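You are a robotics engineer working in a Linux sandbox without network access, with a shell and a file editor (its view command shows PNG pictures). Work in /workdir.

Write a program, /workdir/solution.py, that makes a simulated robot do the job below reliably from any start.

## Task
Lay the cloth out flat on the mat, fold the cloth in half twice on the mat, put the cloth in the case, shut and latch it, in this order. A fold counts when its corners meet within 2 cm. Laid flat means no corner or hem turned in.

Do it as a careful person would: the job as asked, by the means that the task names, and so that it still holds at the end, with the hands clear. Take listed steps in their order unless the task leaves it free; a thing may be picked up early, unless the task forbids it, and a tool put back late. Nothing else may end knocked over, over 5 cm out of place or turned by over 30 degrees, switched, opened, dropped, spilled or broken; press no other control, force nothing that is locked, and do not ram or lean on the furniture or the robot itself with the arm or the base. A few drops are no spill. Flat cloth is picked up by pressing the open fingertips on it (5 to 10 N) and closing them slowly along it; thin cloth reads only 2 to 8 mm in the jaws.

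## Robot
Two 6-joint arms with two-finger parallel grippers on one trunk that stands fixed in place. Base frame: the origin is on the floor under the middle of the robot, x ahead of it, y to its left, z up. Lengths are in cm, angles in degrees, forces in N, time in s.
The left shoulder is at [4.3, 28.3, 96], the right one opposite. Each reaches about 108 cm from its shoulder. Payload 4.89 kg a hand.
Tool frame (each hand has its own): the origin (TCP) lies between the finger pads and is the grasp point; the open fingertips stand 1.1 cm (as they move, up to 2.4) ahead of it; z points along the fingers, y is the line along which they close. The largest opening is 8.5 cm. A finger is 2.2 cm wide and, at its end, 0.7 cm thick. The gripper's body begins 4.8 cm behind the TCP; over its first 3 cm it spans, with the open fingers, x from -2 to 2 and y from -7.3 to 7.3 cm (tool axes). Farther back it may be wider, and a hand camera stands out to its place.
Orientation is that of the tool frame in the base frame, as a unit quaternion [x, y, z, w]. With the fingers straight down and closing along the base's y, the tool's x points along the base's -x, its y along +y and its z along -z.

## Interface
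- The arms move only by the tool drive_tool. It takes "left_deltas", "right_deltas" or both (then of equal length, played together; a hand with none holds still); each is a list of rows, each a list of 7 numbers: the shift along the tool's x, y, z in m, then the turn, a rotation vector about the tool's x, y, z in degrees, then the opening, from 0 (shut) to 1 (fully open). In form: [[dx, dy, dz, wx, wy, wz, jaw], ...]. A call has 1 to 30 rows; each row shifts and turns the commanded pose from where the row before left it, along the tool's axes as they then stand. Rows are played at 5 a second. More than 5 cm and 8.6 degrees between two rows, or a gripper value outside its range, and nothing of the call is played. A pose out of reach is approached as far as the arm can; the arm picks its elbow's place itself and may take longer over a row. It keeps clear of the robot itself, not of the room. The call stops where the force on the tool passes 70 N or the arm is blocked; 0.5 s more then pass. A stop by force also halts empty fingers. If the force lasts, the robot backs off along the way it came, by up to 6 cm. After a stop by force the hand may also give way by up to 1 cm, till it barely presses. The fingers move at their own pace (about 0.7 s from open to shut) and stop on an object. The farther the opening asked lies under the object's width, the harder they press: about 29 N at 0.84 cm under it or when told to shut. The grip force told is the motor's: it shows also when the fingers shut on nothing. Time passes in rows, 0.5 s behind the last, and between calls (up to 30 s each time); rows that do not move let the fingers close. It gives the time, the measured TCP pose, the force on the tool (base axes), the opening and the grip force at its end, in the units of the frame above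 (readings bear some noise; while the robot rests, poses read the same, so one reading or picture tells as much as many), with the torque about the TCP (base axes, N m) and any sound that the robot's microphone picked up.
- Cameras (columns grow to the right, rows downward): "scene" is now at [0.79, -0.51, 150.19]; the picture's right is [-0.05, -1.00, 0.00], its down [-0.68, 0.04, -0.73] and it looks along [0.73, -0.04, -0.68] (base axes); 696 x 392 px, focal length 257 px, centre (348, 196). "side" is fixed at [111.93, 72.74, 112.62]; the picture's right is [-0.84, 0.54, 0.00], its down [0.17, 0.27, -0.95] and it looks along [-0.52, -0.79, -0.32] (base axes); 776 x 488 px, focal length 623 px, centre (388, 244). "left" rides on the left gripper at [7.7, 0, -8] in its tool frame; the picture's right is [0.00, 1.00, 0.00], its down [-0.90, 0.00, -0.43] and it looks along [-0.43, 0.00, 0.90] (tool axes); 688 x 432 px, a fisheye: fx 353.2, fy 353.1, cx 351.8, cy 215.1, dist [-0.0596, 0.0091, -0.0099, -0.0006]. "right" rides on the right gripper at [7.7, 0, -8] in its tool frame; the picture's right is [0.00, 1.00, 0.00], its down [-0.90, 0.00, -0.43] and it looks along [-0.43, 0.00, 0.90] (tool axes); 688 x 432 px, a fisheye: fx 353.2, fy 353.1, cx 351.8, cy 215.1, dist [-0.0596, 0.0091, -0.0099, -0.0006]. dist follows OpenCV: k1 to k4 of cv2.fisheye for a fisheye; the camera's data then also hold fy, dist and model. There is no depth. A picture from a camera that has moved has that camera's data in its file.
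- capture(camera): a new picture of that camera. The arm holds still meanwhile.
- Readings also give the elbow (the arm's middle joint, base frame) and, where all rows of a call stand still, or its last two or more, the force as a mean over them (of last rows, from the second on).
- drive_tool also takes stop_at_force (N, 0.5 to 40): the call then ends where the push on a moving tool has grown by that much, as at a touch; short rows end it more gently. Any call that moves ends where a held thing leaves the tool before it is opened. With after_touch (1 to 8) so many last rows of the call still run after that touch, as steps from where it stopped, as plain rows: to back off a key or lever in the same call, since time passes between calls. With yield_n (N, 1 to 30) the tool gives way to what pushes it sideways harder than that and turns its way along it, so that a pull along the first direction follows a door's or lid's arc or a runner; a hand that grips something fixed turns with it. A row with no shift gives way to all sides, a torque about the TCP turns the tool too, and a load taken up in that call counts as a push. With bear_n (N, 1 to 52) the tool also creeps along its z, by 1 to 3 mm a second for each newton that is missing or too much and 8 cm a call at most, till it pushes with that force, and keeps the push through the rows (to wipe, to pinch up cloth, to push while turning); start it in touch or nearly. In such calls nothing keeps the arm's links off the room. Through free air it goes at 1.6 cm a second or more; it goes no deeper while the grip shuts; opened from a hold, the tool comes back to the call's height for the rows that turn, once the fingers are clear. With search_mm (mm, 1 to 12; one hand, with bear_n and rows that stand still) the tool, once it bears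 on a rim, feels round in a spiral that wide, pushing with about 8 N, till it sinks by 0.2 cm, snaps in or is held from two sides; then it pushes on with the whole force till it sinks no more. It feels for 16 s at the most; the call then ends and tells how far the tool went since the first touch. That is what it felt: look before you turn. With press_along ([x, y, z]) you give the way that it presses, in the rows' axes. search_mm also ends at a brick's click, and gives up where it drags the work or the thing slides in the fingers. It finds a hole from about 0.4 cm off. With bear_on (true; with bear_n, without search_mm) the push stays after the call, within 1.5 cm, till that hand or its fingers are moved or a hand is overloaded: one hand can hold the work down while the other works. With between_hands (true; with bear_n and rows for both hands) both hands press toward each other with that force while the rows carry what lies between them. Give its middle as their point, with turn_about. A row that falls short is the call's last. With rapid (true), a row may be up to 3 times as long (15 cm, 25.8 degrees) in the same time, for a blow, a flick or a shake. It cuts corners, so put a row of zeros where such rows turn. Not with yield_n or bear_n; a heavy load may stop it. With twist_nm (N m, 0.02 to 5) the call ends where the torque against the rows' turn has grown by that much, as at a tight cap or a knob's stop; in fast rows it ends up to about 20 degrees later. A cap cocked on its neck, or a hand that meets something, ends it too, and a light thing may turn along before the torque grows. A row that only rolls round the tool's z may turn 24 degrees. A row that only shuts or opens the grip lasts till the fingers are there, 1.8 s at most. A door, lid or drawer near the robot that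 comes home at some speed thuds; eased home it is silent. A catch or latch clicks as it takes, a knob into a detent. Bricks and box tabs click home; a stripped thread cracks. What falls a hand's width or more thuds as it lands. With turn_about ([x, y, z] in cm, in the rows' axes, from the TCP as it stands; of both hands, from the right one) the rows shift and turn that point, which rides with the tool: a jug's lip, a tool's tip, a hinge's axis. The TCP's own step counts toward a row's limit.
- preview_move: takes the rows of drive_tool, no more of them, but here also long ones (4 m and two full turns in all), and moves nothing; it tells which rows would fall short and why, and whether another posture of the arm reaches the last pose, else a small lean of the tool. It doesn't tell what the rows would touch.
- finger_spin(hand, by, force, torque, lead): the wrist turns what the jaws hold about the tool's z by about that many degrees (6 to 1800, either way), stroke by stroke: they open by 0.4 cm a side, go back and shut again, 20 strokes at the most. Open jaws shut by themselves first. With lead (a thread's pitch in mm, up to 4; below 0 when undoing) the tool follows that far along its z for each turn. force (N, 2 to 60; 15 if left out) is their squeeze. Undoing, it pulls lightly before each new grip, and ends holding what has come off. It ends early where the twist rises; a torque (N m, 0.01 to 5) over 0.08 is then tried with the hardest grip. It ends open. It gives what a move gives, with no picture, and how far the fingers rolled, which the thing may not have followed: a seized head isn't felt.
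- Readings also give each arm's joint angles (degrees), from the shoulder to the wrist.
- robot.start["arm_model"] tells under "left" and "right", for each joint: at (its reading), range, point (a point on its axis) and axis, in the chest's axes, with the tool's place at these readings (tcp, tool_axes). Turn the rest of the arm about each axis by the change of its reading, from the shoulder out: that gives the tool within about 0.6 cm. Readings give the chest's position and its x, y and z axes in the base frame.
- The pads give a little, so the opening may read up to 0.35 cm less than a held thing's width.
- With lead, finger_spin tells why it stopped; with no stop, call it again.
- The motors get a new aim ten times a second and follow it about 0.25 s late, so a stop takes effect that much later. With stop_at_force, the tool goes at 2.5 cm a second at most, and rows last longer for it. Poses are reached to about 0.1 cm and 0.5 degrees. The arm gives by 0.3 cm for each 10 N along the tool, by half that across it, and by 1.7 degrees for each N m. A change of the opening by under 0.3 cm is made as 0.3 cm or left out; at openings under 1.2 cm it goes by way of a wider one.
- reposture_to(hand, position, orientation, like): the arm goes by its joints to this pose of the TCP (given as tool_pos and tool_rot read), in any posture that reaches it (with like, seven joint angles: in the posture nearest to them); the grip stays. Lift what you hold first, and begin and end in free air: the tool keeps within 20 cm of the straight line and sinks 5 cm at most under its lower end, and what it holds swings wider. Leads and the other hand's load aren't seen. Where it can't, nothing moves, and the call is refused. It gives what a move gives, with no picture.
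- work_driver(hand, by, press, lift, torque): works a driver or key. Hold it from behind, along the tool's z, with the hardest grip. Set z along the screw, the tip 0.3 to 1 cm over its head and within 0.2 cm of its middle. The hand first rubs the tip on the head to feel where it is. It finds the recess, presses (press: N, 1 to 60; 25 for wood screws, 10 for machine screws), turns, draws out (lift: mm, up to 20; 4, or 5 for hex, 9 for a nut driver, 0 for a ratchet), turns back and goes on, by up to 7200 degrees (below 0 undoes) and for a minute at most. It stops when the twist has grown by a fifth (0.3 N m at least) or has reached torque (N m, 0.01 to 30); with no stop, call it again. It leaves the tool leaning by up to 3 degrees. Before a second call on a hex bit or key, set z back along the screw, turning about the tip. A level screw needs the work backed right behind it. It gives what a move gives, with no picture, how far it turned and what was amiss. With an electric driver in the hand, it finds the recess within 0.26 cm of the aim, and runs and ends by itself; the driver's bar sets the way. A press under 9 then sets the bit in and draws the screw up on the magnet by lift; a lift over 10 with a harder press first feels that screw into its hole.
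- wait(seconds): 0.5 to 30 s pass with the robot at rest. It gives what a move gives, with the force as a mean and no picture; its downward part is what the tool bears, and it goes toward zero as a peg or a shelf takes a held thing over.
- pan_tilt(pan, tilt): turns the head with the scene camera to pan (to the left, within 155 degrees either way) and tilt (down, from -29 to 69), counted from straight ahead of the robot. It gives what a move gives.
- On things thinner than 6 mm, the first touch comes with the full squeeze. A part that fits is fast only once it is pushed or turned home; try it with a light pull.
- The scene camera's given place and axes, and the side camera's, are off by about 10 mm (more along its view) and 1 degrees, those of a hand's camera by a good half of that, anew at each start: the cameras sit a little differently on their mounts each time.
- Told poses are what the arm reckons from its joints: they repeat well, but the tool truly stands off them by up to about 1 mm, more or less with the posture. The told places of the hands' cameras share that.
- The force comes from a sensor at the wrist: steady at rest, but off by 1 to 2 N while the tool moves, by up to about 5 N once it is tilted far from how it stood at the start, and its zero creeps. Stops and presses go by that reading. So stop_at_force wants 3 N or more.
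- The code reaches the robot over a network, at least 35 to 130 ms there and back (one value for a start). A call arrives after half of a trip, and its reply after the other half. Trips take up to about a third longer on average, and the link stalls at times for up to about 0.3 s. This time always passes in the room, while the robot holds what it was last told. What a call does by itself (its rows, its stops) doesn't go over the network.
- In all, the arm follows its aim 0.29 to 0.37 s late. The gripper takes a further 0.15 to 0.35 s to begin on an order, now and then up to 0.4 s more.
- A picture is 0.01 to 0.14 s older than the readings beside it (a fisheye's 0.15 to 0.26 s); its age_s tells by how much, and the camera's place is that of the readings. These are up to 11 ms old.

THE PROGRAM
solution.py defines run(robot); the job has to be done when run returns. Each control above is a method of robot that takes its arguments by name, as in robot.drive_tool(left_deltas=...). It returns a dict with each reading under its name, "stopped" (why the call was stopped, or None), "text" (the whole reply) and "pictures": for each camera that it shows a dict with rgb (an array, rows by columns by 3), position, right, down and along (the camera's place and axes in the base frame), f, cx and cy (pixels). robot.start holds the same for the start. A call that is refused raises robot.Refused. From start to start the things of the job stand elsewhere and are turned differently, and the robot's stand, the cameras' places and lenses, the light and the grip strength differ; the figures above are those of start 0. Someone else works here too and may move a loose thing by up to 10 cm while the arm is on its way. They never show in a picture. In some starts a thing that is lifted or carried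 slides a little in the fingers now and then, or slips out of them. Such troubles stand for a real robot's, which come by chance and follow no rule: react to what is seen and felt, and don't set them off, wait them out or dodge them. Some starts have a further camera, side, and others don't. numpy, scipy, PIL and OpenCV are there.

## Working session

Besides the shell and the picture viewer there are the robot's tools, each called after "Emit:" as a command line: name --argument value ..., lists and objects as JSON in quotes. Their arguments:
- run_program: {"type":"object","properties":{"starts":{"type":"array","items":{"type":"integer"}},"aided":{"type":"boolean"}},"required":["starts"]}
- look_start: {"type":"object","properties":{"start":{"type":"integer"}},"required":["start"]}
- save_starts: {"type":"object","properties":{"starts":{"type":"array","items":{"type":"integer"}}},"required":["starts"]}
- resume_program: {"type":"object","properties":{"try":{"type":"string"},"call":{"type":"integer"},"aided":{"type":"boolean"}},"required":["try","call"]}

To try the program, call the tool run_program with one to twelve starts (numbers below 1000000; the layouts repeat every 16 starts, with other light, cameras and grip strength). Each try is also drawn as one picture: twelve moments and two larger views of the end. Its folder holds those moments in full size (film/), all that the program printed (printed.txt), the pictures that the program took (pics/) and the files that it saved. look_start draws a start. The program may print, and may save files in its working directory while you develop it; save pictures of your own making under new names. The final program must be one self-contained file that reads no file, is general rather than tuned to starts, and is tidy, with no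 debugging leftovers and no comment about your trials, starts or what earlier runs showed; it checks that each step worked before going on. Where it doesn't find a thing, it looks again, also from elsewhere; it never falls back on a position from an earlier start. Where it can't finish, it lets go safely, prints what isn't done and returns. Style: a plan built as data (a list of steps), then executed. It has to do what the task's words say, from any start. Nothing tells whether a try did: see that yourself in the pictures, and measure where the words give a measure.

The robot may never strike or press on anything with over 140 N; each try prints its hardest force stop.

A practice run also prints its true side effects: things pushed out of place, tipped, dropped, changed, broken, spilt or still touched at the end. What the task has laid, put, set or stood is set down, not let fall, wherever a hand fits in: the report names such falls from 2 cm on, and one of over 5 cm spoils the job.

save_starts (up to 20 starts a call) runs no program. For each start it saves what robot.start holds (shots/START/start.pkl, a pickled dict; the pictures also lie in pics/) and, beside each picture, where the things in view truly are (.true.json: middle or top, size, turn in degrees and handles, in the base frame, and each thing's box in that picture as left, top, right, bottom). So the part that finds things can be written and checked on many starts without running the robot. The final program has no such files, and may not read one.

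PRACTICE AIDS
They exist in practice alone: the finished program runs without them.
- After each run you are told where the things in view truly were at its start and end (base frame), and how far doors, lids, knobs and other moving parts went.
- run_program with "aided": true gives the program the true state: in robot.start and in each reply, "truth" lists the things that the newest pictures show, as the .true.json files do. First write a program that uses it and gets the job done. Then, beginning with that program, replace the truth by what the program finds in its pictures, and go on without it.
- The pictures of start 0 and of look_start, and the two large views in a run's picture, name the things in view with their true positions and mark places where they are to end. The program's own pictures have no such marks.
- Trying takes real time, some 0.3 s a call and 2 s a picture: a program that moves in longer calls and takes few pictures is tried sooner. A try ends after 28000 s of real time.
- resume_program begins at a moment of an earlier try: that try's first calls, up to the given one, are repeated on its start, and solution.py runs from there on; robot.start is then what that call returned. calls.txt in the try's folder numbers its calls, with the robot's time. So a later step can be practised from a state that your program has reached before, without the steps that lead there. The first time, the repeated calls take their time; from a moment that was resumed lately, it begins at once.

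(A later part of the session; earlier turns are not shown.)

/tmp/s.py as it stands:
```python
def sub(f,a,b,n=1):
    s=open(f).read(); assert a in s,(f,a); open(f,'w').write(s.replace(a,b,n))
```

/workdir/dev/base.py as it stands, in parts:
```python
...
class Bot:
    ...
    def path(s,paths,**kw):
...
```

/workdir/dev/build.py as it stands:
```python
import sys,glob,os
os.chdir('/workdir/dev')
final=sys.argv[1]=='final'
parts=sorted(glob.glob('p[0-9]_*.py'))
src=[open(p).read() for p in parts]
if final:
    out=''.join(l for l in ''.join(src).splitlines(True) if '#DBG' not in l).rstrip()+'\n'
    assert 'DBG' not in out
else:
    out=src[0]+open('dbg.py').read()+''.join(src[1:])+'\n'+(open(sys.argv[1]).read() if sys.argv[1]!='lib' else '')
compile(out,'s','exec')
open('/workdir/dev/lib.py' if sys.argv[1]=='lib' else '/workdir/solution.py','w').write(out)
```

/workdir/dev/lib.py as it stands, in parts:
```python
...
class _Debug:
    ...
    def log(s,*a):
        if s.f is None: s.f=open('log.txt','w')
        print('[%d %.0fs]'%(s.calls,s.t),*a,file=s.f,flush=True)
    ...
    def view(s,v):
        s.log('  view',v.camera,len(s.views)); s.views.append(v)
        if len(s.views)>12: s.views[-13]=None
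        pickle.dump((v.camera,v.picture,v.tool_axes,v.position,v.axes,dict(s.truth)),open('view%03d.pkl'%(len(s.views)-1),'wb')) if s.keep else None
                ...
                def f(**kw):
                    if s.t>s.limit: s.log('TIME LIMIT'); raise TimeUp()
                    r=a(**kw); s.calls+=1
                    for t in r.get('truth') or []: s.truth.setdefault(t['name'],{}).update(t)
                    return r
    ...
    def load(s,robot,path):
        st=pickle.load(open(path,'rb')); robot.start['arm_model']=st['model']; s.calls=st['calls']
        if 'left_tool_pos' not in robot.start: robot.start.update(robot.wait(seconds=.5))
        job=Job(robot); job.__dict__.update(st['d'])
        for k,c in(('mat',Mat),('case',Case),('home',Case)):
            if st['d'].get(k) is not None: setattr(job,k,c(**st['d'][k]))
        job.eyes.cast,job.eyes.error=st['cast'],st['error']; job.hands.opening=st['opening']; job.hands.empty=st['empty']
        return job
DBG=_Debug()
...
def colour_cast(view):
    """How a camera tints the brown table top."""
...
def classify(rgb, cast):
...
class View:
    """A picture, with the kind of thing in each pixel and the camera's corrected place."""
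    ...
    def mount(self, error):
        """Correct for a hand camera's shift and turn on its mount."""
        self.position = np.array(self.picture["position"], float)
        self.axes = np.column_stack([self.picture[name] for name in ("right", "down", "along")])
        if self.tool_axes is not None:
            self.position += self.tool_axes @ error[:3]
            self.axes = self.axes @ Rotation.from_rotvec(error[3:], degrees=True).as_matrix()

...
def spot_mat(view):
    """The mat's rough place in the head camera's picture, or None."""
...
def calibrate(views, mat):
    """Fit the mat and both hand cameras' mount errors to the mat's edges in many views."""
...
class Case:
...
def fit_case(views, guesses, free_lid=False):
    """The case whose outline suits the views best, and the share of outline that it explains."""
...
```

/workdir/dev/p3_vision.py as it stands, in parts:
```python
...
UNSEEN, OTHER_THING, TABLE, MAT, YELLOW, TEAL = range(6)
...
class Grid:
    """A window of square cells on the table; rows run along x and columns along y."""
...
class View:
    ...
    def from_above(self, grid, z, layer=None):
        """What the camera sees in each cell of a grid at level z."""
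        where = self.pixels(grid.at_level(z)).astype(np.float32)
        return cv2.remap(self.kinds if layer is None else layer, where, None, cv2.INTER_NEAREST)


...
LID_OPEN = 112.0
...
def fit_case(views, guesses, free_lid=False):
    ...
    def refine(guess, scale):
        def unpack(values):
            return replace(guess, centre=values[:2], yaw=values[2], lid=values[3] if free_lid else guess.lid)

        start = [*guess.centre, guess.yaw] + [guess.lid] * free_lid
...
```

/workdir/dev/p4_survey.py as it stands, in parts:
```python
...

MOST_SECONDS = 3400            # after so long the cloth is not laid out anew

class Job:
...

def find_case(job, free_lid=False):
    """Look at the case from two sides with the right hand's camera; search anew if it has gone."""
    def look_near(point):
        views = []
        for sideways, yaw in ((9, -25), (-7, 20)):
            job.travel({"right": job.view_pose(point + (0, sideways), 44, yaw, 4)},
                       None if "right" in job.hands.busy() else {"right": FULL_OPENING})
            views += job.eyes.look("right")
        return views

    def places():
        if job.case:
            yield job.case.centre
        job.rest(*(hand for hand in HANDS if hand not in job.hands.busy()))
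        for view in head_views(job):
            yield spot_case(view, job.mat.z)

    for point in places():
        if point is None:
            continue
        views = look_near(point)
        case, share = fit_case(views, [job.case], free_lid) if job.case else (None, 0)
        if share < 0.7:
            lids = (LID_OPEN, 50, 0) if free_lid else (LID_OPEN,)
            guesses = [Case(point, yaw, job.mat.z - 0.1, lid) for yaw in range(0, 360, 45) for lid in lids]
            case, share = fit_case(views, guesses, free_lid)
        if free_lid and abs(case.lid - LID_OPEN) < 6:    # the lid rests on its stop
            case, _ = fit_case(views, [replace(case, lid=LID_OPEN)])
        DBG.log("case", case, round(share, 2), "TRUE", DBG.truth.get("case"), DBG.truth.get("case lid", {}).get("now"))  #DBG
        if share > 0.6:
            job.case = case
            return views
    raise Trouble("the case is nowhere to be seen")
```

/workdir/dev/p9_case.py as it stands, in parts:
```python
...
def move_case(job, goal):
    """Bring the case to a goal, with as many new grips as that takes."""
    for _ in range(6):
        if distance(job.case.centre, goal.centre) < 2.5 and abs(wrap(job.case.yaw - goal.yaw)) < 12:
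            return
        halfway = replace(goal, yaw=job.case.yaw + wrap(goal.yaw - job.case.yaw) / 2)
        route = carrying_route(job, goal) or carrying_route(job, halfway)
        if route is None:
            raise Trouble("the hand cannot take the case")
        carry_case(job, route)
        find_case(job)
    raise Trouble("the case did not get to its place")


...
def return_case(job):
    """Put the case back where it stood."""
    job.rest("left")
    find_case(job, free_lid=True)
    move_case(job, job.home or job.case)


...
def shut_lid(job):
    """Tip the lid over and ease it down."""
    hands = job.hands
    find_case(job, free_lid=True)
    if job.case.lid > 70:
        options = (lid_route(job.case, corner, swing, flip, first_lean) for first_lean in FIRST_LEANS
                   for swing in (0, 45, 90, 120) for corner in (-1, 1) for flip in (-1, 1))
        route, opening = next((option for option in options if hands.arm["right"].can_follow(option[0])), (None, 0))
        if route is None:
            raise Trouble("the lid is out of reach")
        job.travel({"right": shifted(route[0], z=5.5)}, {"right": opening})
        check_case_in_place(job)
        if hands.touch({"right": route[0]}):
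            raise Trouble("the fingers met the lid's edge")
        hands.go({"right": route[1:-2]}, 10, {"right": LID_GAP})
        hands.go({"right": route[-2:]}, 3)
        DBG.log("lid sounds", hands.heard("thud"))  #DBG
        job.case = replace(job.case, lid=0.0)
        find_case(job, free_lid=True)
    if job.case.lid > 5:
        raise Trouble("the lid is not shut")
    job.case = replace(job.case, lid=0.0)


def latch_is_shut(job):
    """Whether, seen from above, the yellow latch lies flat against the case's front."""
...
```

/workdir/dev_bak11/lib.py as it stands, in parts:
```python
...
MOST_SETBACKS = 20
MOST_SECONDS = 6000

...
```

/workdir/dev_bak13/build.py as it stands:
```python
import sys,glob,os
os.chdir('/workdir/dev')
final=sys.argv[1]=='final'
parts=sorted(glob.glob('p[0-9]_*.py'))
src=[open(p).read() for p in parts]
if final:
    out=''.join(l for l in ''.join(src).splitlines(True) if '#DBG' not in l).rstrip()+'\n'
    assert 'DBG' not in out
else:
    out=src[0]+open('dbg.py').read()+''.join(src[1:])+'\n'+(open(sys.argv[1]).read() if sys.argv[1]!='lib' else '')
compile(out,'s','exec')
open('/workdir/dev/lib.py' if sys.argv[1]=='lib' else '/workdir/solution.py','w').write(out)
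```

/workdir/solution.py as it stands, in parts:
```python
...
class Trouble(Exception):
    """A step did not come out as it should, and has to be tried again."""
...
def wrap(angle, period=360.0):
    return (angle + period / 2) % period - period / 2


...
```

View /tmp/m.png

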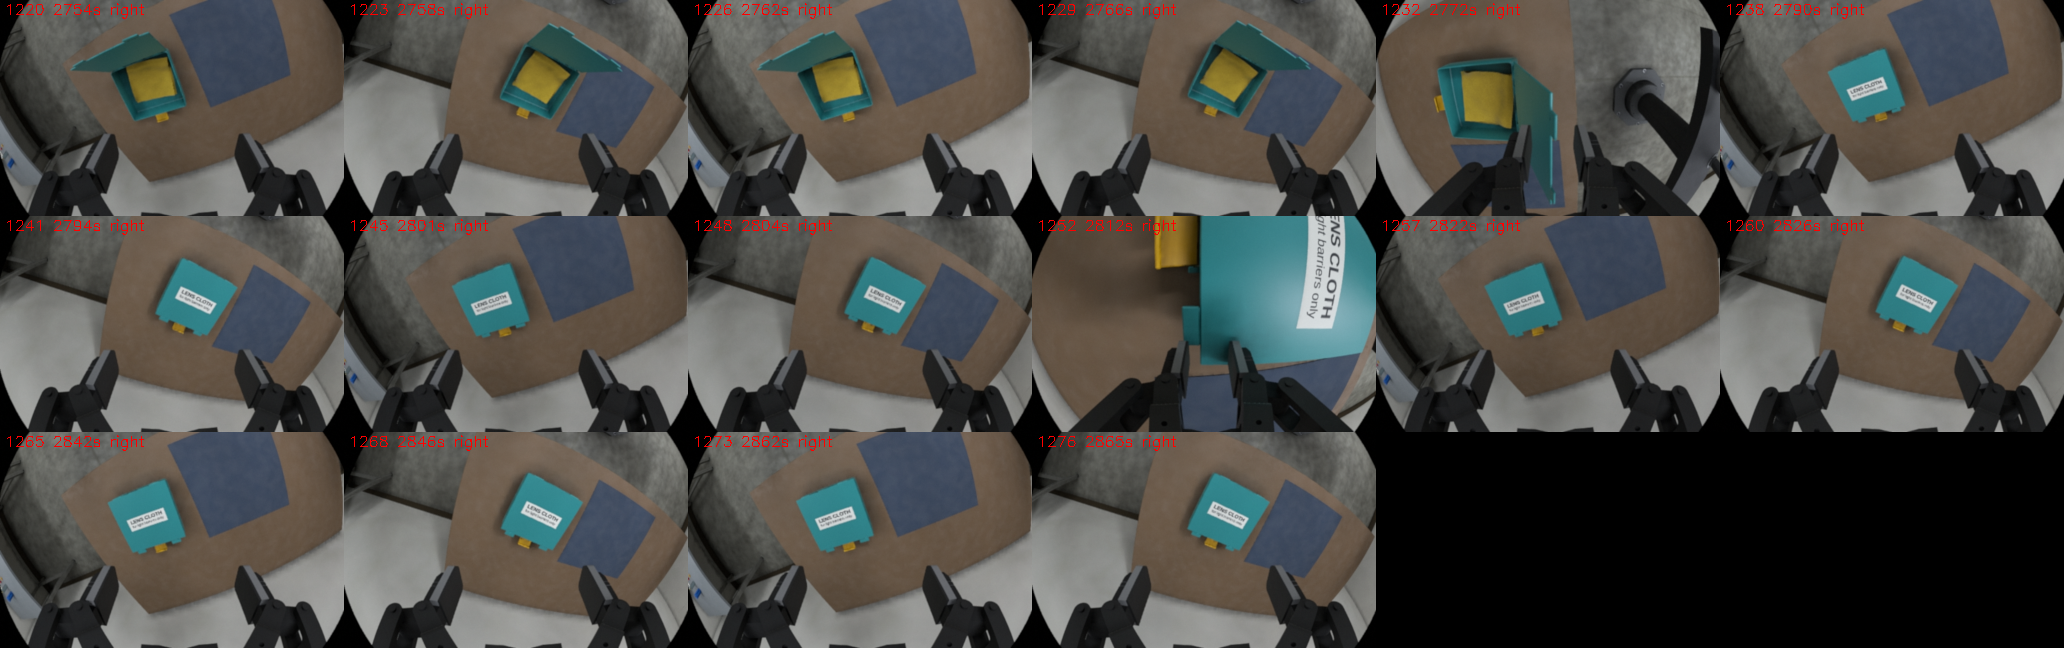

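```bash
cd /workdir; cat > /tmp/lidfit.py <<'EOF'
import sys,re,glob,os,json,cv2,numpy as np
sys.path.insert(0,'/workdir'); sys.path.insert(0,'/workdir/dev')
import importlib; S=importlib.import_module(sys.argv[1])
def picmap(d):
    calls=[int(l.split()[0]) for l in open(d+'/calls.txt') if 'capture' in l]
    pics=sorted((p for p in glob.glob(d+'/pics/*.png') if not os.path.basename(p).startswith('000_')),key=lambda p:int(os.path.basename(p).split('_')[0]))
    return dict(zip(calls,pics))
def setup(d):
    pm=picmap(d); cast={}; err={}
    def mk(f):
        cam=f.split('_')[-1][:-4]; p=json.load(open(f[:-4]+'.json')); p['rgb']=cv2.imread(f)[:,:,::-1]
        A=np.column_stack([p[k] for k in('right','down','along')]); B=np.array([[0,1,0],[-.903,0,-.43],[-.43,0,.903]]).T
        v=S.View(cam,p,A@B.T if cam!='scene' else None); v.mount(err.get(cam,np.zeros(6)))
        if cast.get(cam) is None: cast[cam]=S.colour_cast(v)
        v.kinds=S.classify(p['rgb'],0 if cast[cam] is None else cast[cam]); return v
    fs=list(pm.values()); mat=S.spot_mat(mk(fs[0])); mat.z=74.2
    mat,e=S.calibrate([mk(f) for f in fs[1:9]],mat); err.update(e)
    return pm,mk,mat
if __name__=='__main__':
    pm,mk,mat=setup('/workdir/runs/109_start216')
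    V=lambda *cs:[mk(pm[c]) for c in cs]
    case,sh=S.fit_case(V(1226,1229),[S.Case(np.array([81.,-37.4]),-6,74.1)]); print(case,sh)
    case=S.replace(case,lid=0.0)
    for cs in((1238,1241),(1245,1248),(1257,1260)):
        v=V(*cs); c,sh=S.fit_case(v,[case],True); print(cs,c,sh)
        for yaw in range(0,360,45):
            print('   ',yaw,[ '%.0f/%.0f/%.2f'%(r[0].yaw,r[0].lid,r[1]) for r in (S.fit_case(v,[S.Case(case.centre,yaw,74.1,l)],True) for l in(112,50,0))])
EOF
time python3 /tmp/lidfit.py final_v2
```

```text
Case(centre=array([ 80.99790494, -37.14803391]), yaw=np.float64(-5.493665279287258), z=74.1, lid=112.0) 0.6133333333333333
(1238, 1241) Case(centre=array([ 81.51125039, -37.42615692]), yaw=np.float64(-5.257911852409987), z=74.1, lid=np.float64(-18.653583088533853)) 0.9157088122605364
    0 ['-5/104/0.90', '-5/97/0.91', '-5/-379/0.92']
    45 ['85/95/0.92', '85/538/0.92', '85/-23/0.90']
    90 ['85/112/0.92', '85/538/0.92', '85/-22/0.89']
    135 ['85/112/0.92', '175/61/0.99', '175/-15/0.92']
    180 ['175/112/0.97', '175/61/0.99', '175/-15/0.92']
    225 ['175/112/0.97', '265/68/0.88', '265/-25/0.91']
    270 ['265/112/0.92', '265/68/0.88', '265/-2/0.91']
    315 ['445/92/0.90', '265/68/0.88', '355/-23/0.91']
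(1245, 1248) Case(centre=array([ 81.48729342, -37.39916435]), yaw=np.float64(-5.355052998639228), z=74.1, lid=np.float64(-18.530481601887935)) 0.9125475285171103
    0 ['-5/101/0.91', '-6/96/0.92', '-5/-78/0.91']
    45 ['85/-3/0.83', '84/-24/0.88', '85/-237/0.91']
    90 ['85/112/0.91', '84/-24/0.88', '85/-3/0.83']
    135 ['175/112/0.94', '175/62/0.99', '175/-16/0.93']
    180 ['175/112/0.95', '175/62/0.99', '175/-17/0.93']
    225 ['175/112/0.94', '265/68/0.88', '265/-26/0.91']
    270 ['265/112/0.91', '265/68/0.88', '265/-2/0.90']
    315 ['354/96/0.92', '265/68/0.88', '355/-78/0.91']
(1257, 1260) Case(centre=array([ 81.48173457, -37.40519282]), yaw=np.float64(-5.28207552787686), z=74.1, lid=np.float64(-18.12002329164692)) 0.9128787878787878
    0 ['-5/96/0.92', '-5/96/0.92', '-5/-19/0.91']
    45 ['85/-202/0.91', '85/68/0.88', '84/-26/0.91']
    90 ['85/112/0.91', '85/68/0.88', '85/-21/0.90']
    135 ['85/112/0.91', '175/62/0.98', '175/-18/0.92']
    180 ['175/112/0.95', '175/62/0.98', '175/-18/0.92']
    225 ['175/112/0.95', '265/67/0.88', '265/-27/0.91']
    270 ['265/112/0.91', '265/67/0.88', '265/-27/0.91']
    315 ['354/99/0.91', '265/67/0.88', '355/-18/0.91']
real	0m8.062s
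user	0m8.263s
sys	0m0.225s
```

```bash
cd /workdir/dev; python3 - <<'EOF'
exec(open('/tmp/s.py').read())
sub('p3_vision.py','''            return replace(guess, centre=values[:2], yaw=values[2], lid=values[3] if free_lid else guess.lid)
''','''            lid = np.clip(values[3], LID_OPEN / 3, LID_OPEN + 10) if free_lid else guess.lid
            return replace(guess, centre=values[:2], yaw=values[2], lid=lid)
''')
sub('p4_survey.py','''def find_case(job, free_lid=False):
    """Look at the case from two sides with the right hand's camera; search anew if it has gone."""
''','''def read_case(job, views, point, stowed):
    """The case as views of a point show it, or None.  Once the cloth is stowed, a lid that hides it is shut."""
    grid = Grid(point, 50, 0.5)
    yellow = max((view.from_above(grid, job.mat.z) == YELLOW).sum() for view in views) * grid.cell ** 2
    shut = stowed and yellow < 0.09 * job.side ** 2
    lid, free_lid = 0.0 if shut else LID_OPEN, stowed and not shut
    case, share = fit_case(views, [replace(job.case, lid=lid)], free_lid) if job.case else (None, 0)
    if share < 0.7:
        yaws = job.case.yaw + np.array([0, -25, 25]) if shut else range(0, 360, 45)    # shut, all its sides look alike
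        case, share = fit_case(views, [Case(point, yaw, job.mat.z - 0.1, lid) for yaw in yaws], free_lid)
    if free_lid and case.lid > LID_OPEN - 6:    # the lid rests on its stop
        case, _ = fit_case(views, [replace(case, lid=LID_OPEN)])
    DBG.log("case", case, round(share, 2), yellow)  #DBG
    return case if share > 0.6 else None


def find_case(job, stowed=False):
    """Look at the case from two sides with the right hand's camera; search anew if it has gone."""
''')
s=open('p4_survey.py').read()
a=s.index('        if point is None:\n            continue\n        views = look_near(point)'); b=s.index('    raise Trouble("the case is nowhere to be seen")')
s=s[:a]+'''        case = None if point is None else read_case(job, look_near(point), point, stowed)
        if case:
            job.case = case
            return
'''+s[b:]
open('p4_survey.py','w').write(s)
s=open('p9_case.py').read().replace('free_lid=True','stowed=True'); open('p9_case.py','w').write(s)
sub('p9_case.py','''        job.case = replace(job.case, lid=0.0)
        find_case(job, stowed=True)
    if job.case.lid > 5:
        raise Trouble("the lid is not shut")
    job.case = replace(job.case, lid=0.0)
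''','''        find_case(job, stowed=True)
    if job.case.lid > 0:
        raise Trouble("the lid is not shut")
''')
sub('p9_case.py','''    find_case(job)
    if not latch_is_shut(job):''','''    find_case(job, stowed=True)
    if job.case.lid > 0 or not latch_is_shut(job):''')
EOF
grep -n "find_case(" p*.py; python3 build.py final; cd ..; diff final_v2.py solution.py; python3 dev/lint.py | grep -v "unused local"
cat > /tmp/lt.py <<'EOF'
import sys; runs=sys.argv[1:]; sys.argv=['x','solution']
exec(open('/tmp/lidfit.py').read().split("if __name__")[0])
from types import SimpleNamespace as N
TR={211:(84.8,-30.2,127),212:(87.1,-20.7,162),213:(77,-27.3,8),214:(71.3,-45.6,-6),216:(81.1,-37.4,84),217:(87.5,-32.2,164),219:(81.3,-33.6,-127),220:(74.4,-31.9,1),221:(84,-28.5,62),222:(82.8,-41.9,-63),223:(80.9,-30.2,135)}
for r in runs:
    d='/workdir/runs/109_start'+r; pm,mk,mat=setup(d); T={}
    for l in open(d+'/calls.txt'):
        m=re.match(r'\s*(\d+)\s+.*?([\d.]+) s',l)
        if m: T[int(m[1])]=float(m[2])
    t0=[float(l.split()[0]) for l in open(d+'/printed.txt') if 'done: put the case back' in l][0]
    cs=[c for c in pm if T[c]>t0+0.6]; x,y,yaw=TR[int(r)]
    job=N(mat=mat,side=27.,case=S.Case(np.array([x+.5,y-.5]),yaw-88.,74.1))
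    for name,pair in(('open',cs[:2]),('shut',cs[3:5])):
        v=[mk(pm[c]) for c in pair]; g=S.Grid(job.case.centre,50,.5)
        c=S.read_case(job,v,job.case.centre,True)
        print(r,name,'yellow',[(w.from_above(g,74.2)==S.YELLOW).sum()/4 for w in v],None if c is None else (np.round(c.centre-(x,y),1),round(S.wrap(c.yaw-yaw+90),1),round(c.lid,1),round(S.fit_case(v,[c])[1],2)),flush=True)
EOF
export OMP_NUM_THREADS=1 OPENBLAS_NUM_THREADS=1; python3 /tmp/lt.py 216 211 212 213 214 217 > /tmp/a.txt 2>&1 & python3 /tmp/lt.py 219 220 221 222 223; wait; cat /tmp/a.txt
```

```text
p4_survey.py:123:def find_case(job, stowed=False):
p8_fold.py:224:        find_case(job)
p8_fold.py:239:    find_case(job)
p9_case.py:77:        find_case(job)
p9_case.py:84:    find_case(job)
p9_case.py:91:    find_case(job, stowed=True)
p9_case.py:122:    find_case(job, stowed=True)
p9_case.py:136:        find_case(job, stowed=True)
p9_case.py:173:    find_case(job, stowed=True)
622c622,623
<             return replace(guess, centre=values[:2], yaw=values[2], lid=values[3] if free_lid else guess.lid)
---
>             lid = np.clip(values[3], LID_OPEN / 3, LID_OPEN + 10) if free_lid else guess.lid
>             return replace(guess, centre=values[:2], yaw=values[2], lid=lid)
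749c750,765
< def find_case(job, free_lid=False):
---
> def read_case(job, views, point, stowed):
>     """The case as views of a point show it, or None.  Once the cloth is stowed, a lid that hides it is shut."""
>     grid = Grid(point, 50, 0.5)
>     yellow = max((view.from_above(grid, job.mat.z) == YELLOW).sum() for view in views) * grid.cell ** 2
>     shut = stowed and yellow < 0.09 * job.side ** 2
>     lid, free_lid = 0.0 if shut else LID_OPEN, stowed and not shut
>     case, share = fit_case(views, [replace(job.case, lid=lid)], free_lid) if job.case else (None, 0)
>     if share < 0.7:
>         yaws = job.case.yaw + np.array([0, -25, 25]) if shut else range(0, 360, 45)    # shut, all its sides look alike
>         case, share = fit_case(views, [Case(point, yaw, job.mat.z - 0.1, lid) for yaw in yaws], free_lid)
>     if free_lid and case.lid > LID_OPEN - 6:    # the lid rests on its stop
>         case, _ = fit_case(views, [replace(case, lid=LID_OPEN)])
>     return case if share > 0.6 else None
> 
> 
> def find_case(job, stowed=False):
767,777c783,784
<         if point is None:
<             continue
<         views = look_near(point)
<         case, share = fit_case(views, [job.case], free_lid) if job.case else (None, 0)
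<         if share < 0.7:
<             lids = (LID_OPEN, 50, 0) if free_lid else (LID_OPEN,)
<             guesses = [Case(point, yaw, job.mat.z - 0.1, lid) for yaw in range(0, 360, 45) for lid in lids]
<             case, share = fit_case(views, guesses, free_lid)
<         if free_lid and abs(case.lid - LID_OPEN) < 6:    # the lid rests on its stop
<             case, _ = fit_case(views, [replace(case, lid=LID_OPEN)])
<         if share > 0.6:
---
>         case = None if point is None else read_case(job, look_near(point), point, stowed)
>         if case:
779c786
<             return views
---
>             return
1714c1721
<     find_case(job, free_lid=True)
---
>     find_case(job, stowed=True)
1745c1752
<     find_case(job, free_lid=True)
---
>     find_case(job, stowed=True)
1758,1760c1765,1766
<         job.case = replace(job.case, lid=0.0)
<         find_case(job, free_lid=True)
<     if job.case.lid > 5:
---
>         find_case(job, stowed=True)
>     if job.case.lid > 0:
1762d1767
<     job.case = replace(job.case, lid=0.0)
1795,1796c1800,1801
<     find_case(job)
<     if not latch_is_shut(job):
---
>     find_case(job, stowed=True)
>     if job.case.lid > 0 or not latch_is_shut(job):
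unused globals set()
long lines []
219 open yellow [np.float64(211.0), np.float64(217.0)] (array([0., 0.]), np.float64(-1.1), 112.0, 0.88)
219 shut yellow [np.float64(14.5), np.float64(15.0)] (array([-0. ,  0.1]), np.float64(-0.3), 0.0, 0.9)
220 open yellow [np.float64(213.5), np.float64(219.25)] (array([0.1, 0.1]), np.float64(0.2), 112.0, 0.93)
220 shut yellow [np.float64(15.0), np.float64(16.75)] (array([ 0.1, -0.2]), np.float64(-0.7), 0.0, 0.91)
221 open yellow [np.float64(213.25), np.float64(218.75)] (array([0.1, 0.2]), np.float64(1.4), 112.0, 0.88)
221 shut yellow [np.float64(14.0), np.float64(17.0)] (array([0.4, 0.2]), np.float64(0.6), 0.0, 0.89)
222 open yellow [np.float64(211.25), np.float64(210.0)] (array([ 0. , -0.1]), np.float64(-0.2), 112.0, 0.75)
222 shut yellow [np.float64(16.5), np.float64(15.75)] (array([-0.3, -0.2]), np.float64(-1.0), 0.0, 0.91)
223 open yellow [np.float64(204.5), np.float64(211.5)] (array([-0. , -0.1]), np.float64(-0.3), 112.0, 0.88)
223 shut yellow [np.float64(14.25), np.float64(13.25)] (array([0.3, 0.2]), np.float64(-0.1), 0.0, 0.86)
216 open yellow [np.float64(218.0), np.float64(214.5)] (array([-0.1,  0.3]), np.float64(0.5), 112.0, 0.61)
216 shut yellow [np.float64(16.0), np.float64(16.0)] (array([ 0.4, -0. ]), np.float64(0.9), 0.0, 0.92)
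211 open yellow [np.float64(212.5), np.float64(216.5)] (array([ 0.1, -0.2]), np.float64(-0.2), 112.0, 0.91)
211 shut yellow [np.float64(16.75), np.float64(16.25)] (array([0.5, 0.1]), np.float64(0.6), 0.0, 0.89)
212 open yellow [np.float64(211.25), np.float64(215.75)] (array([-0.1, -0.2]), np.float64(-0.7), 112.0, 0.88)
212 shut yellow [np.float64(15.5), np.float64(13.75)] (array([0.1, 0.2]), np.float64(-0.0), 0.0, 0.89)
213 open yellow [np.float64(218.0), np.float64(217.75)] (array([ 0., -0.]), np.float64(0.4), 112.0, 0.92)
213 shut yellow [np.float64(15.25), np.float64(17.0)] (array([ 0.2, -0.3]), np.float64(-0.0), 0.0, 0.91)
214 open yellow [np.float64(212.5), np.float64(210.75)] (array([ 0.2, -0. ]), np.float64(1.5), 112.0, 0.89)
214 shut yellow [np.float64(15.0), np.float64(16.25)] (array([ 0. , -0.2]), np.float64(0.7), 0.0, 0.93)
217 open yellow [np.float64(217.25), np.float64(214.5)] (array([ 0.2, -0.2]), np.float64(-0.4), 112.0, 0.85)
217 shut yellow [np.float64(17.0), np.float64(14.75)] (array([0.2, 0.2]), np.float64(0.2), 0.0, 0.9)
```

```bash
cd /workdir; sed -i 's/^MOST_SECONDS = 3400 /MOST_SECONDS = 6000 /' dev/p4_survey.py; python3 dev/build.py final; cp solution.py final_v3.py; sed -i 's/^MOST_SECONDS = 6000 /MOST_SECONDS = 1000 /' solution.py; diff final_v3.py solution.py; python3 -c "import solution"
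```

```text
646c646
< MOST_SECONDS = 6000            # after so long the cloth is not laid out anew
---
> MOST_SECONDS = 1000            # after so long the cloth is not laid out anew
```

Emit:
run_program --starts '[224,225,226,231,232]'

```text
start 224: the program ran to its end; ended at 966 s after 438 calls; force stops 0; side effects: none; picture: runs/110_start224/film.png
truly, at the start (base frame, cm): cloth middle [77.1, 34.0, 75.6], its own corners [[87.3, 34.7, 74.1], [80.0, 28.3, 74.1], [67.6, 35.0, 74.1], [73.2, 43.3, 74.1]], 30% lying open; mat top [81.0, 0.0, 74.2], turned -90.0 degrees; case top [83.3, -41.7, 74.4], turned 172.0 degrees; case latch middle [84.8, -30.5, 78.4], turned to 75.0 degrees (shut 0.0, open 75.0); case lid middle [81.6, -54.8, 88.7], turned to 112.0 degrees (shut 0.0, open 112.0); case middle [83.4, -41.3, 76.9], turned 172.0 degrees
truly, at the end (base frame, cm): cloth middle [84.0, -42.0, 74.7], its own corners [[92.1, -37.3, 74.7], [91.2, -36.8, 74.5], [91.2, -36.3, 74.6], [91.5, -36.8, 74.7]], 27% lying open; mat top [81.0, 0.0, 74.2], turned -90.0 degrees; case top [83.7, -42.0, 74.4], turned 172.0 degrees
truly, parts that move: case latch turns from 0 (shut) to 75 (open) degrees: 75 at the start, 0 to 75 on the way, 0 at the end; case lid turns from 0 (shut) to 112 (open) degrees: 112 at the start, -0 to 112 on the way, -0 at the end
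75 s, done: find the mat.
80 s, done: find the table's edge.
135 s, done: make room on the mat.
634 s, done: lay the cloth out flat.
691 s, done: fold the cloth once.
755 s, done: fold the cloth again.
851 s, done: put the cloth in the case.
894 s, done: put the case back.
925 s, done: shut the lid.
961 s, done: latch the lid.
966 s, done: bring the hands clear.

start 225: the program ran to its end; ended at 961 s after 456 calls; force stops 0; side effects: none; picture: runs/110_start225/film.png
truly, at the start (base frame, cm): cloth middle [73.9, 31.2, 75.7], its own corners [[82.5, 33.7, 74.1], [77.1, 25.7, 74.1], [64.4, 30.8, 74.1], [77.0, 33.0, 77.4]], 25% lying open; mat top [81.0, 0.0, 74.2], turned -90.0 degrees; case top [75.8, -33.0, 74.4], turned 7.0 degrees; case lid middle [74.2, -19.9, 88.7], turned to 112.0 degrees (shut 0.0, open 112.0); case middle [75.9, -33.4, 76.9], turned 7.0 degrees; case latch middle [77.2, -44.2, 78.4], turned to 75.0 degrees (shut 0.0, open 75.0)
truly, at the end (base frame, cm): cloth middle [76.3, -33.3, 74.7], its own corners [[70.9, -40.9, 74.5], [71.0, -39.7, 75.7], [71.3, -41.1, 74.6], [70.7, -40.7, 74.5]], 27% lying open; mat top [81.0, 0.0, 74.2], turned -90.0 degrees; case top [76.0, -33.2, 74.4], turned 8.0 degrees; case latch middle [77.4, -42.8, 79.4], turned to 0.1 degrees (shut 0.0, open 75.0); case lid middle [76.0, -33.2, 80.0], turned to -0.0 degrees (shut 0.0, open 112.0)
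truly, parts that move: case lid turns from 0 (shut) to 112 (open) degrees: 112 at the start, -0 to 112 on the way, -0 at the end; case latch turns from 0 (shut) to 75 (open) degrees: 75 at the start, 0.1 to 75 on the way, 0.1 at the end
73 s, done: find the mat.
78 s, done: find the table's edge.
173 s, done: make room on the mat.
620 s, done: lay the cloth out flat.
679 s, done: fold the cloth once.
743 s, done: fold the cloth again.
831 s, done: put the cloth in the case.
893 s, done: put the case back.
924 s, done: shut the lid.
957 s, done: latch the lid.
961 s, done: bring the hands clear.

start 226: the program ran to its end; ended at 762 s after 342 calls; force stops 0; side effects: none; picture: runs/110_start226/film.png
truly, at the start (base frame, cm): cloth middle [73.5, 21.9, 75.6], its own corners [[80.3, 26.1, 74.1], [75.7, 18.3, 74.1], [64.1, 17.6, 74.1], [77.9, 20.1, 75.5]], 25% lying open; mat top [81.0, -10.0, 74.2], turned -90.0 degrees; case top [84.8, -30.7, 74.6], turned 68.0 degrees; case lid middle [72.5, -26.1, 88.9], turned to 112.0 degrees (shut 0.0, open 112.0); case middle [85.2, -30.9, 77.1], turned 68.0 degrees; case latch middle [95.3, -34.9, 78.5], turned to 75.0 degrees (shut 0.0, open 75.0)
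truly, at the end (base frame, cm): cloth middle [85.1, -31.0, 74.8], its own corners [[87.6, -39.6, 74.5], [88.0, -39.5, 74.6], [87.7, -40.0, 74.5], [86.8, -39.9, 74.6]], 28% lying open; mat top [81.0, -10.0, 74.2], turned -90.0 degrees; case top [85.3, -30.6, 74.6], turned 69.0 degrees
truly, parts that move: case lid turns from 0 (shut) to 112 (open) degrees: 112 at the start, -0 to 112 on the way, -0 at the end; case latch turns from 0 (shut) to 75 (open) degrees: 75 at the start, 0.1 to 75 on the way, 0.1 at the end
77 s, done: find the mat.
83 s, done: find the table's edge.
169 s, done: make room on the mat.
388 s, done: lay the cloth out flat.
448 s, done: fold the cloth once.
513 s, done: fold the cloth again.
608 s, done: put the cloth in the case.
688 s, done: put the case back.
722 s, done: shut the lid.
757 s, done: latch the lid.
762 s, done: bring the hands clear.

start 231: the program ran to its end; ended at 776 s after 366 calls; force stops 0; side effects: none; picture: runs/110_start231/film.png
truly, at the start (base frame, cm): cloth middle [82.1, 11.6, 75.6], its own corners [[91.9, 13.5, 74.1], [85.8, 6.4, 74.1], [71.3, 10.8, 74.1], [83.2, 19.0, 76.7]], 27% lying open; mat top [81.0, -20.0, 74.2], turned -90.0 degrees; case top [74.4, -42.7, 74.5], turned -4.0 degrees; case lid middle [75.3, -29.7, 89.0], turned to 112.0 degrees (shut 0.0, open 112.0); case middle [74.4, -43.2, 77.0], turned -4.0 degrees; case latch middle [73.7, -54.0, 78.4], turned to 75.0 degrees (shut 0.0, open 75.0)
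truly, at the end (base frame, cm): cloth middle [74.4, -43.3, 74.8], its own corners [[68.2, -50.0, 74.7], [67.6, -49.5, 74.7], [67.6, -49.6, 74.5], [67.8, -48.9, 75.0]], 27% lying open; mat top [81.0, -20.0, 74.2], turned -90.0 degrees; case top [74.6, -43.1, 74.5], turned -3.0 degrees; case lid middle [74.6, -43.2, 80.1], turned to -0.0 degrees (shut 0.0, open 112.0); case latch middle [74.1, -52.9, 79.4], turned to -0.0 degrees (shut 0.0, open 75.0); case middle [74.6, -43.6, 77.0], turned -3.0 degrees
truly, parts that move: case lid turns from 0 (shut) to 112 (open) degrees: 112 at the start, -0 to 112 on the way, -0 at the end; case latch turns from 0 (shut) to 75 (open) degrees: 75 at the start, -0 to 75 on the way, -0 at the end
76 s, done: find the mat.
82 s, done: find the table's edge.
152 s, done: make room on the mat.
431 s, done: lay the cloth out flat.
493 s, done: fold the cloth once.
557 s, done: fold the cloth again.
645 s, done: put the cloth in the case.
708 s, done: put the case back.
740 s, done: shut the lid.
773 s, done: latch the lid.
776 s, done: bring the hands clear.

start 232: the program ran to its end; ended at 721 s after 348 calls; force stops 0; side effects: none; picture: runs/110_start232/film.png
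truly, at the start (base frame, cm): cloth middle [77.4, 27.5, 76.2], its own corners [[83.9, 32.8, 74.1], [81.8, 24.0, 74.1], [68.4, 17.9, 75.0], [79.1, 25.1, 77.7]], 27% lying open; mat top [81.0, -5.0, 74.2], turned -90.0 degrees; case top [80.8, -37.5, 74.4], turned 84.0 degrees; case lid middle [67.7, -36.2, 88.7], turned to 112.0 degrees (shut 0.0, open 112.0); case middle [81.2, -37.5, 76.9], turned 84.0 degrees; case latch middle [92.1, -38.6, 78.4], turned to 75.0 degrees (shut 0.0, open 75.0)
truly, at the end (base frame, cm): cloth middle [79.9, -36.8, 74.7], its own corners [[85.7, -43.9, 74.5], [85.0, -43.9, 74.6], [85.2, -44.5, 74.7], [84.4, -44.9, 74.7]], 27% lying open; mat top [81.0, -5.0, 74.2], turned -90.0 degrees; case top [80.5, -37.5, 74.4], turned 85.0 degrees; case lid middle [80.6, -37.5, 80.0], turned to -0.0 degrees (shut 0.0, open 112.0)
truly, parts that move: case lid turns from 0 (shut) to 112 (open) degrees: 112 at the start, -0 to 112 on the way, -0 at the end; case latch turns from 0 (shut) to 75 (open) degrees: 75 at the start, 0.1 to 75 on the way, 0.1 at the end
74 s, done: find the mat.
79 s, done: find the table's edge.
137 s, done: make room on the mat.
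346 s, done: lay the cloth out flat.
406 s, done: fold the cloth once.
469 s, done: fold the cloth again.
562 s, done: put the cloth in the case.
647 s, done: put the case back.
682 s, done: shut the lid.
716 s, done: latch the lid.
721 s, done: bring the hands clear.
```

```bash
cd /workdir; cp final_v3.py solution.py; diff runs/110_start232/solution.py solution.py; python3 -c "import solution; print('imports')"; grep -c "DBG\|truth\|pickle" solution.py; python3 - <<'EOF'
import numpy as np
K={219:[[81.8,-23.9,74.7],[81.7,-23.9,75.5],[81.2,-24.2,75.5],[82.4,-24.7,75.3]],220:[[67.5,-38.4,74.5],[67.3,-38.3,74.5],[67.3,-37.5,74.7],[67.7,-37.9,74.7]],221:[[85.9,-36.9,74.5],[85.7,-36.9,74.5],[85.4,-37.0,74.7],[86.1,-37.1,74.7]],222:[[74.4,-38.7,74.5],[74.6,-38.8,74.6],[74.5,-39.2,74.7],[74.8,-38.4,74.7]],223:[[89.8,-31.5,74.6],[89.5,-31.5,74.9],[89.6,-30.6,74.8],[89.1,-31.6,75.4]],
224:[[92.1,-37.3,74.7],[91.2,-36.8,74.5],[91.2,-36.3,74.6],[91.5,-36.8,74.7]],225:[[70.9,-40.9,74.5],[71.0,-39.7,75.7],[71.3,-41.1,74.6],[70.7,-40.7,74.5]],226:[[87.6,-39.6,74.5],[88.0,-39.5,74.6],[87.7,-40.0,74.5],[86.8,-39.9,74.6]],231:[[68.2,-50.0,74.7],[67.6,-49.5,74.7],[67.6,-49.6,74.5],[67.8,-48.9,75.0]],232:[[85.7,-43.9,74.5],[85.0,-43.9,74.6],[85.2,-44.5,74.7],[84.4,-44.9,74.7]]}
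for s,k in K.items():
    k=np.array(k); print(s,round(np.linalg.norm(k[:,None]-k,axis=2).max(),2))
EOF
```

```text
646c646
< MOST_SECONDS = 1000            # after so long the cloth is not laid out anew
---
> MOST_SECONDS = 6000            # after so long the cloth is not laid out anew
imports
0
219 1.32
220 0.94
221 0.71
222 0.85
223 1.27
224 1.35
225 1.81
226 1.26
231 1.21
232 1.65
```

View /workdir/runs/110_start232/film.png

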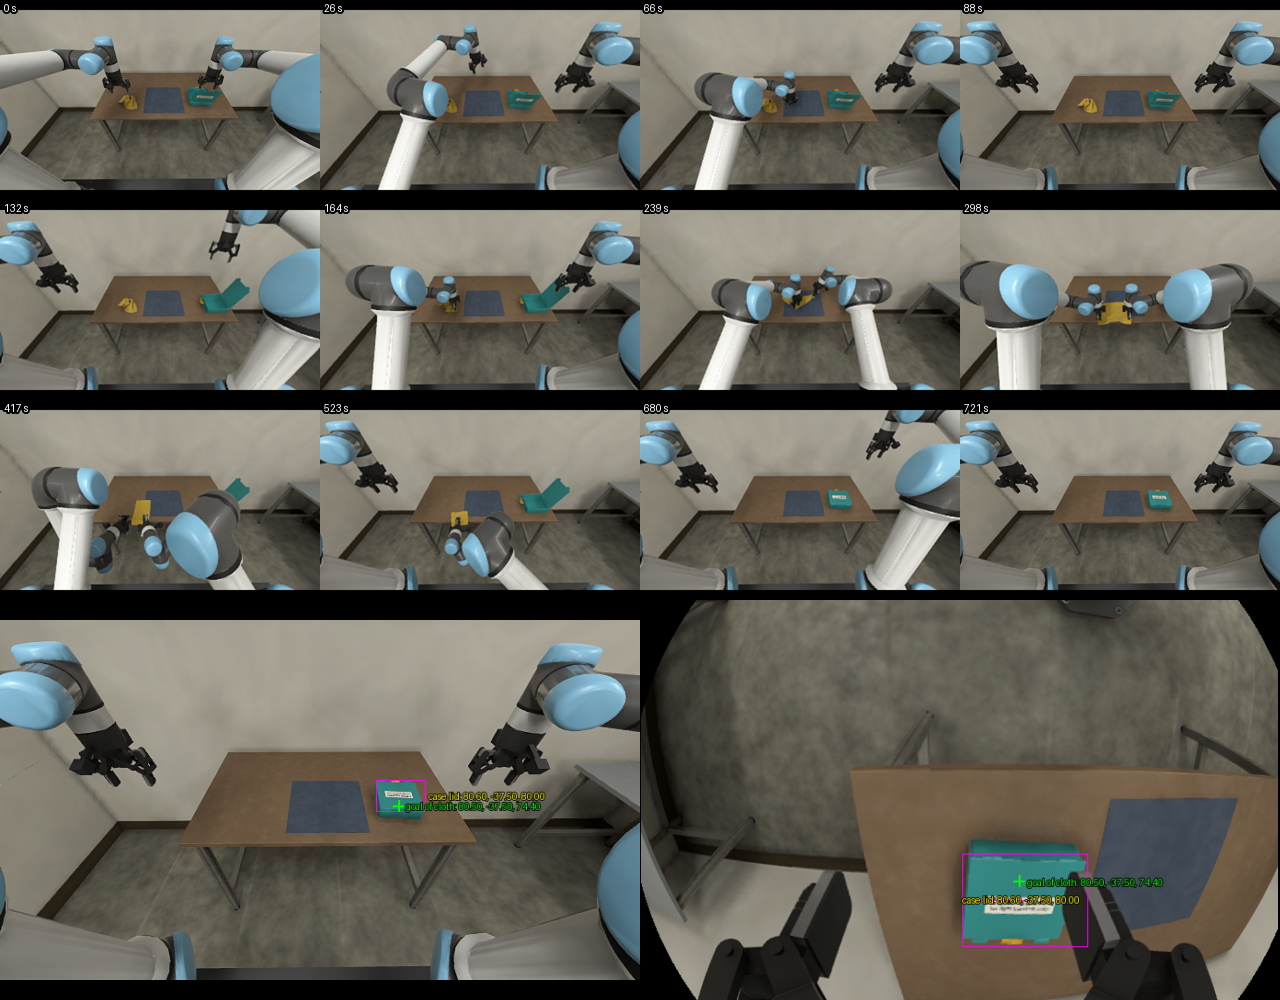

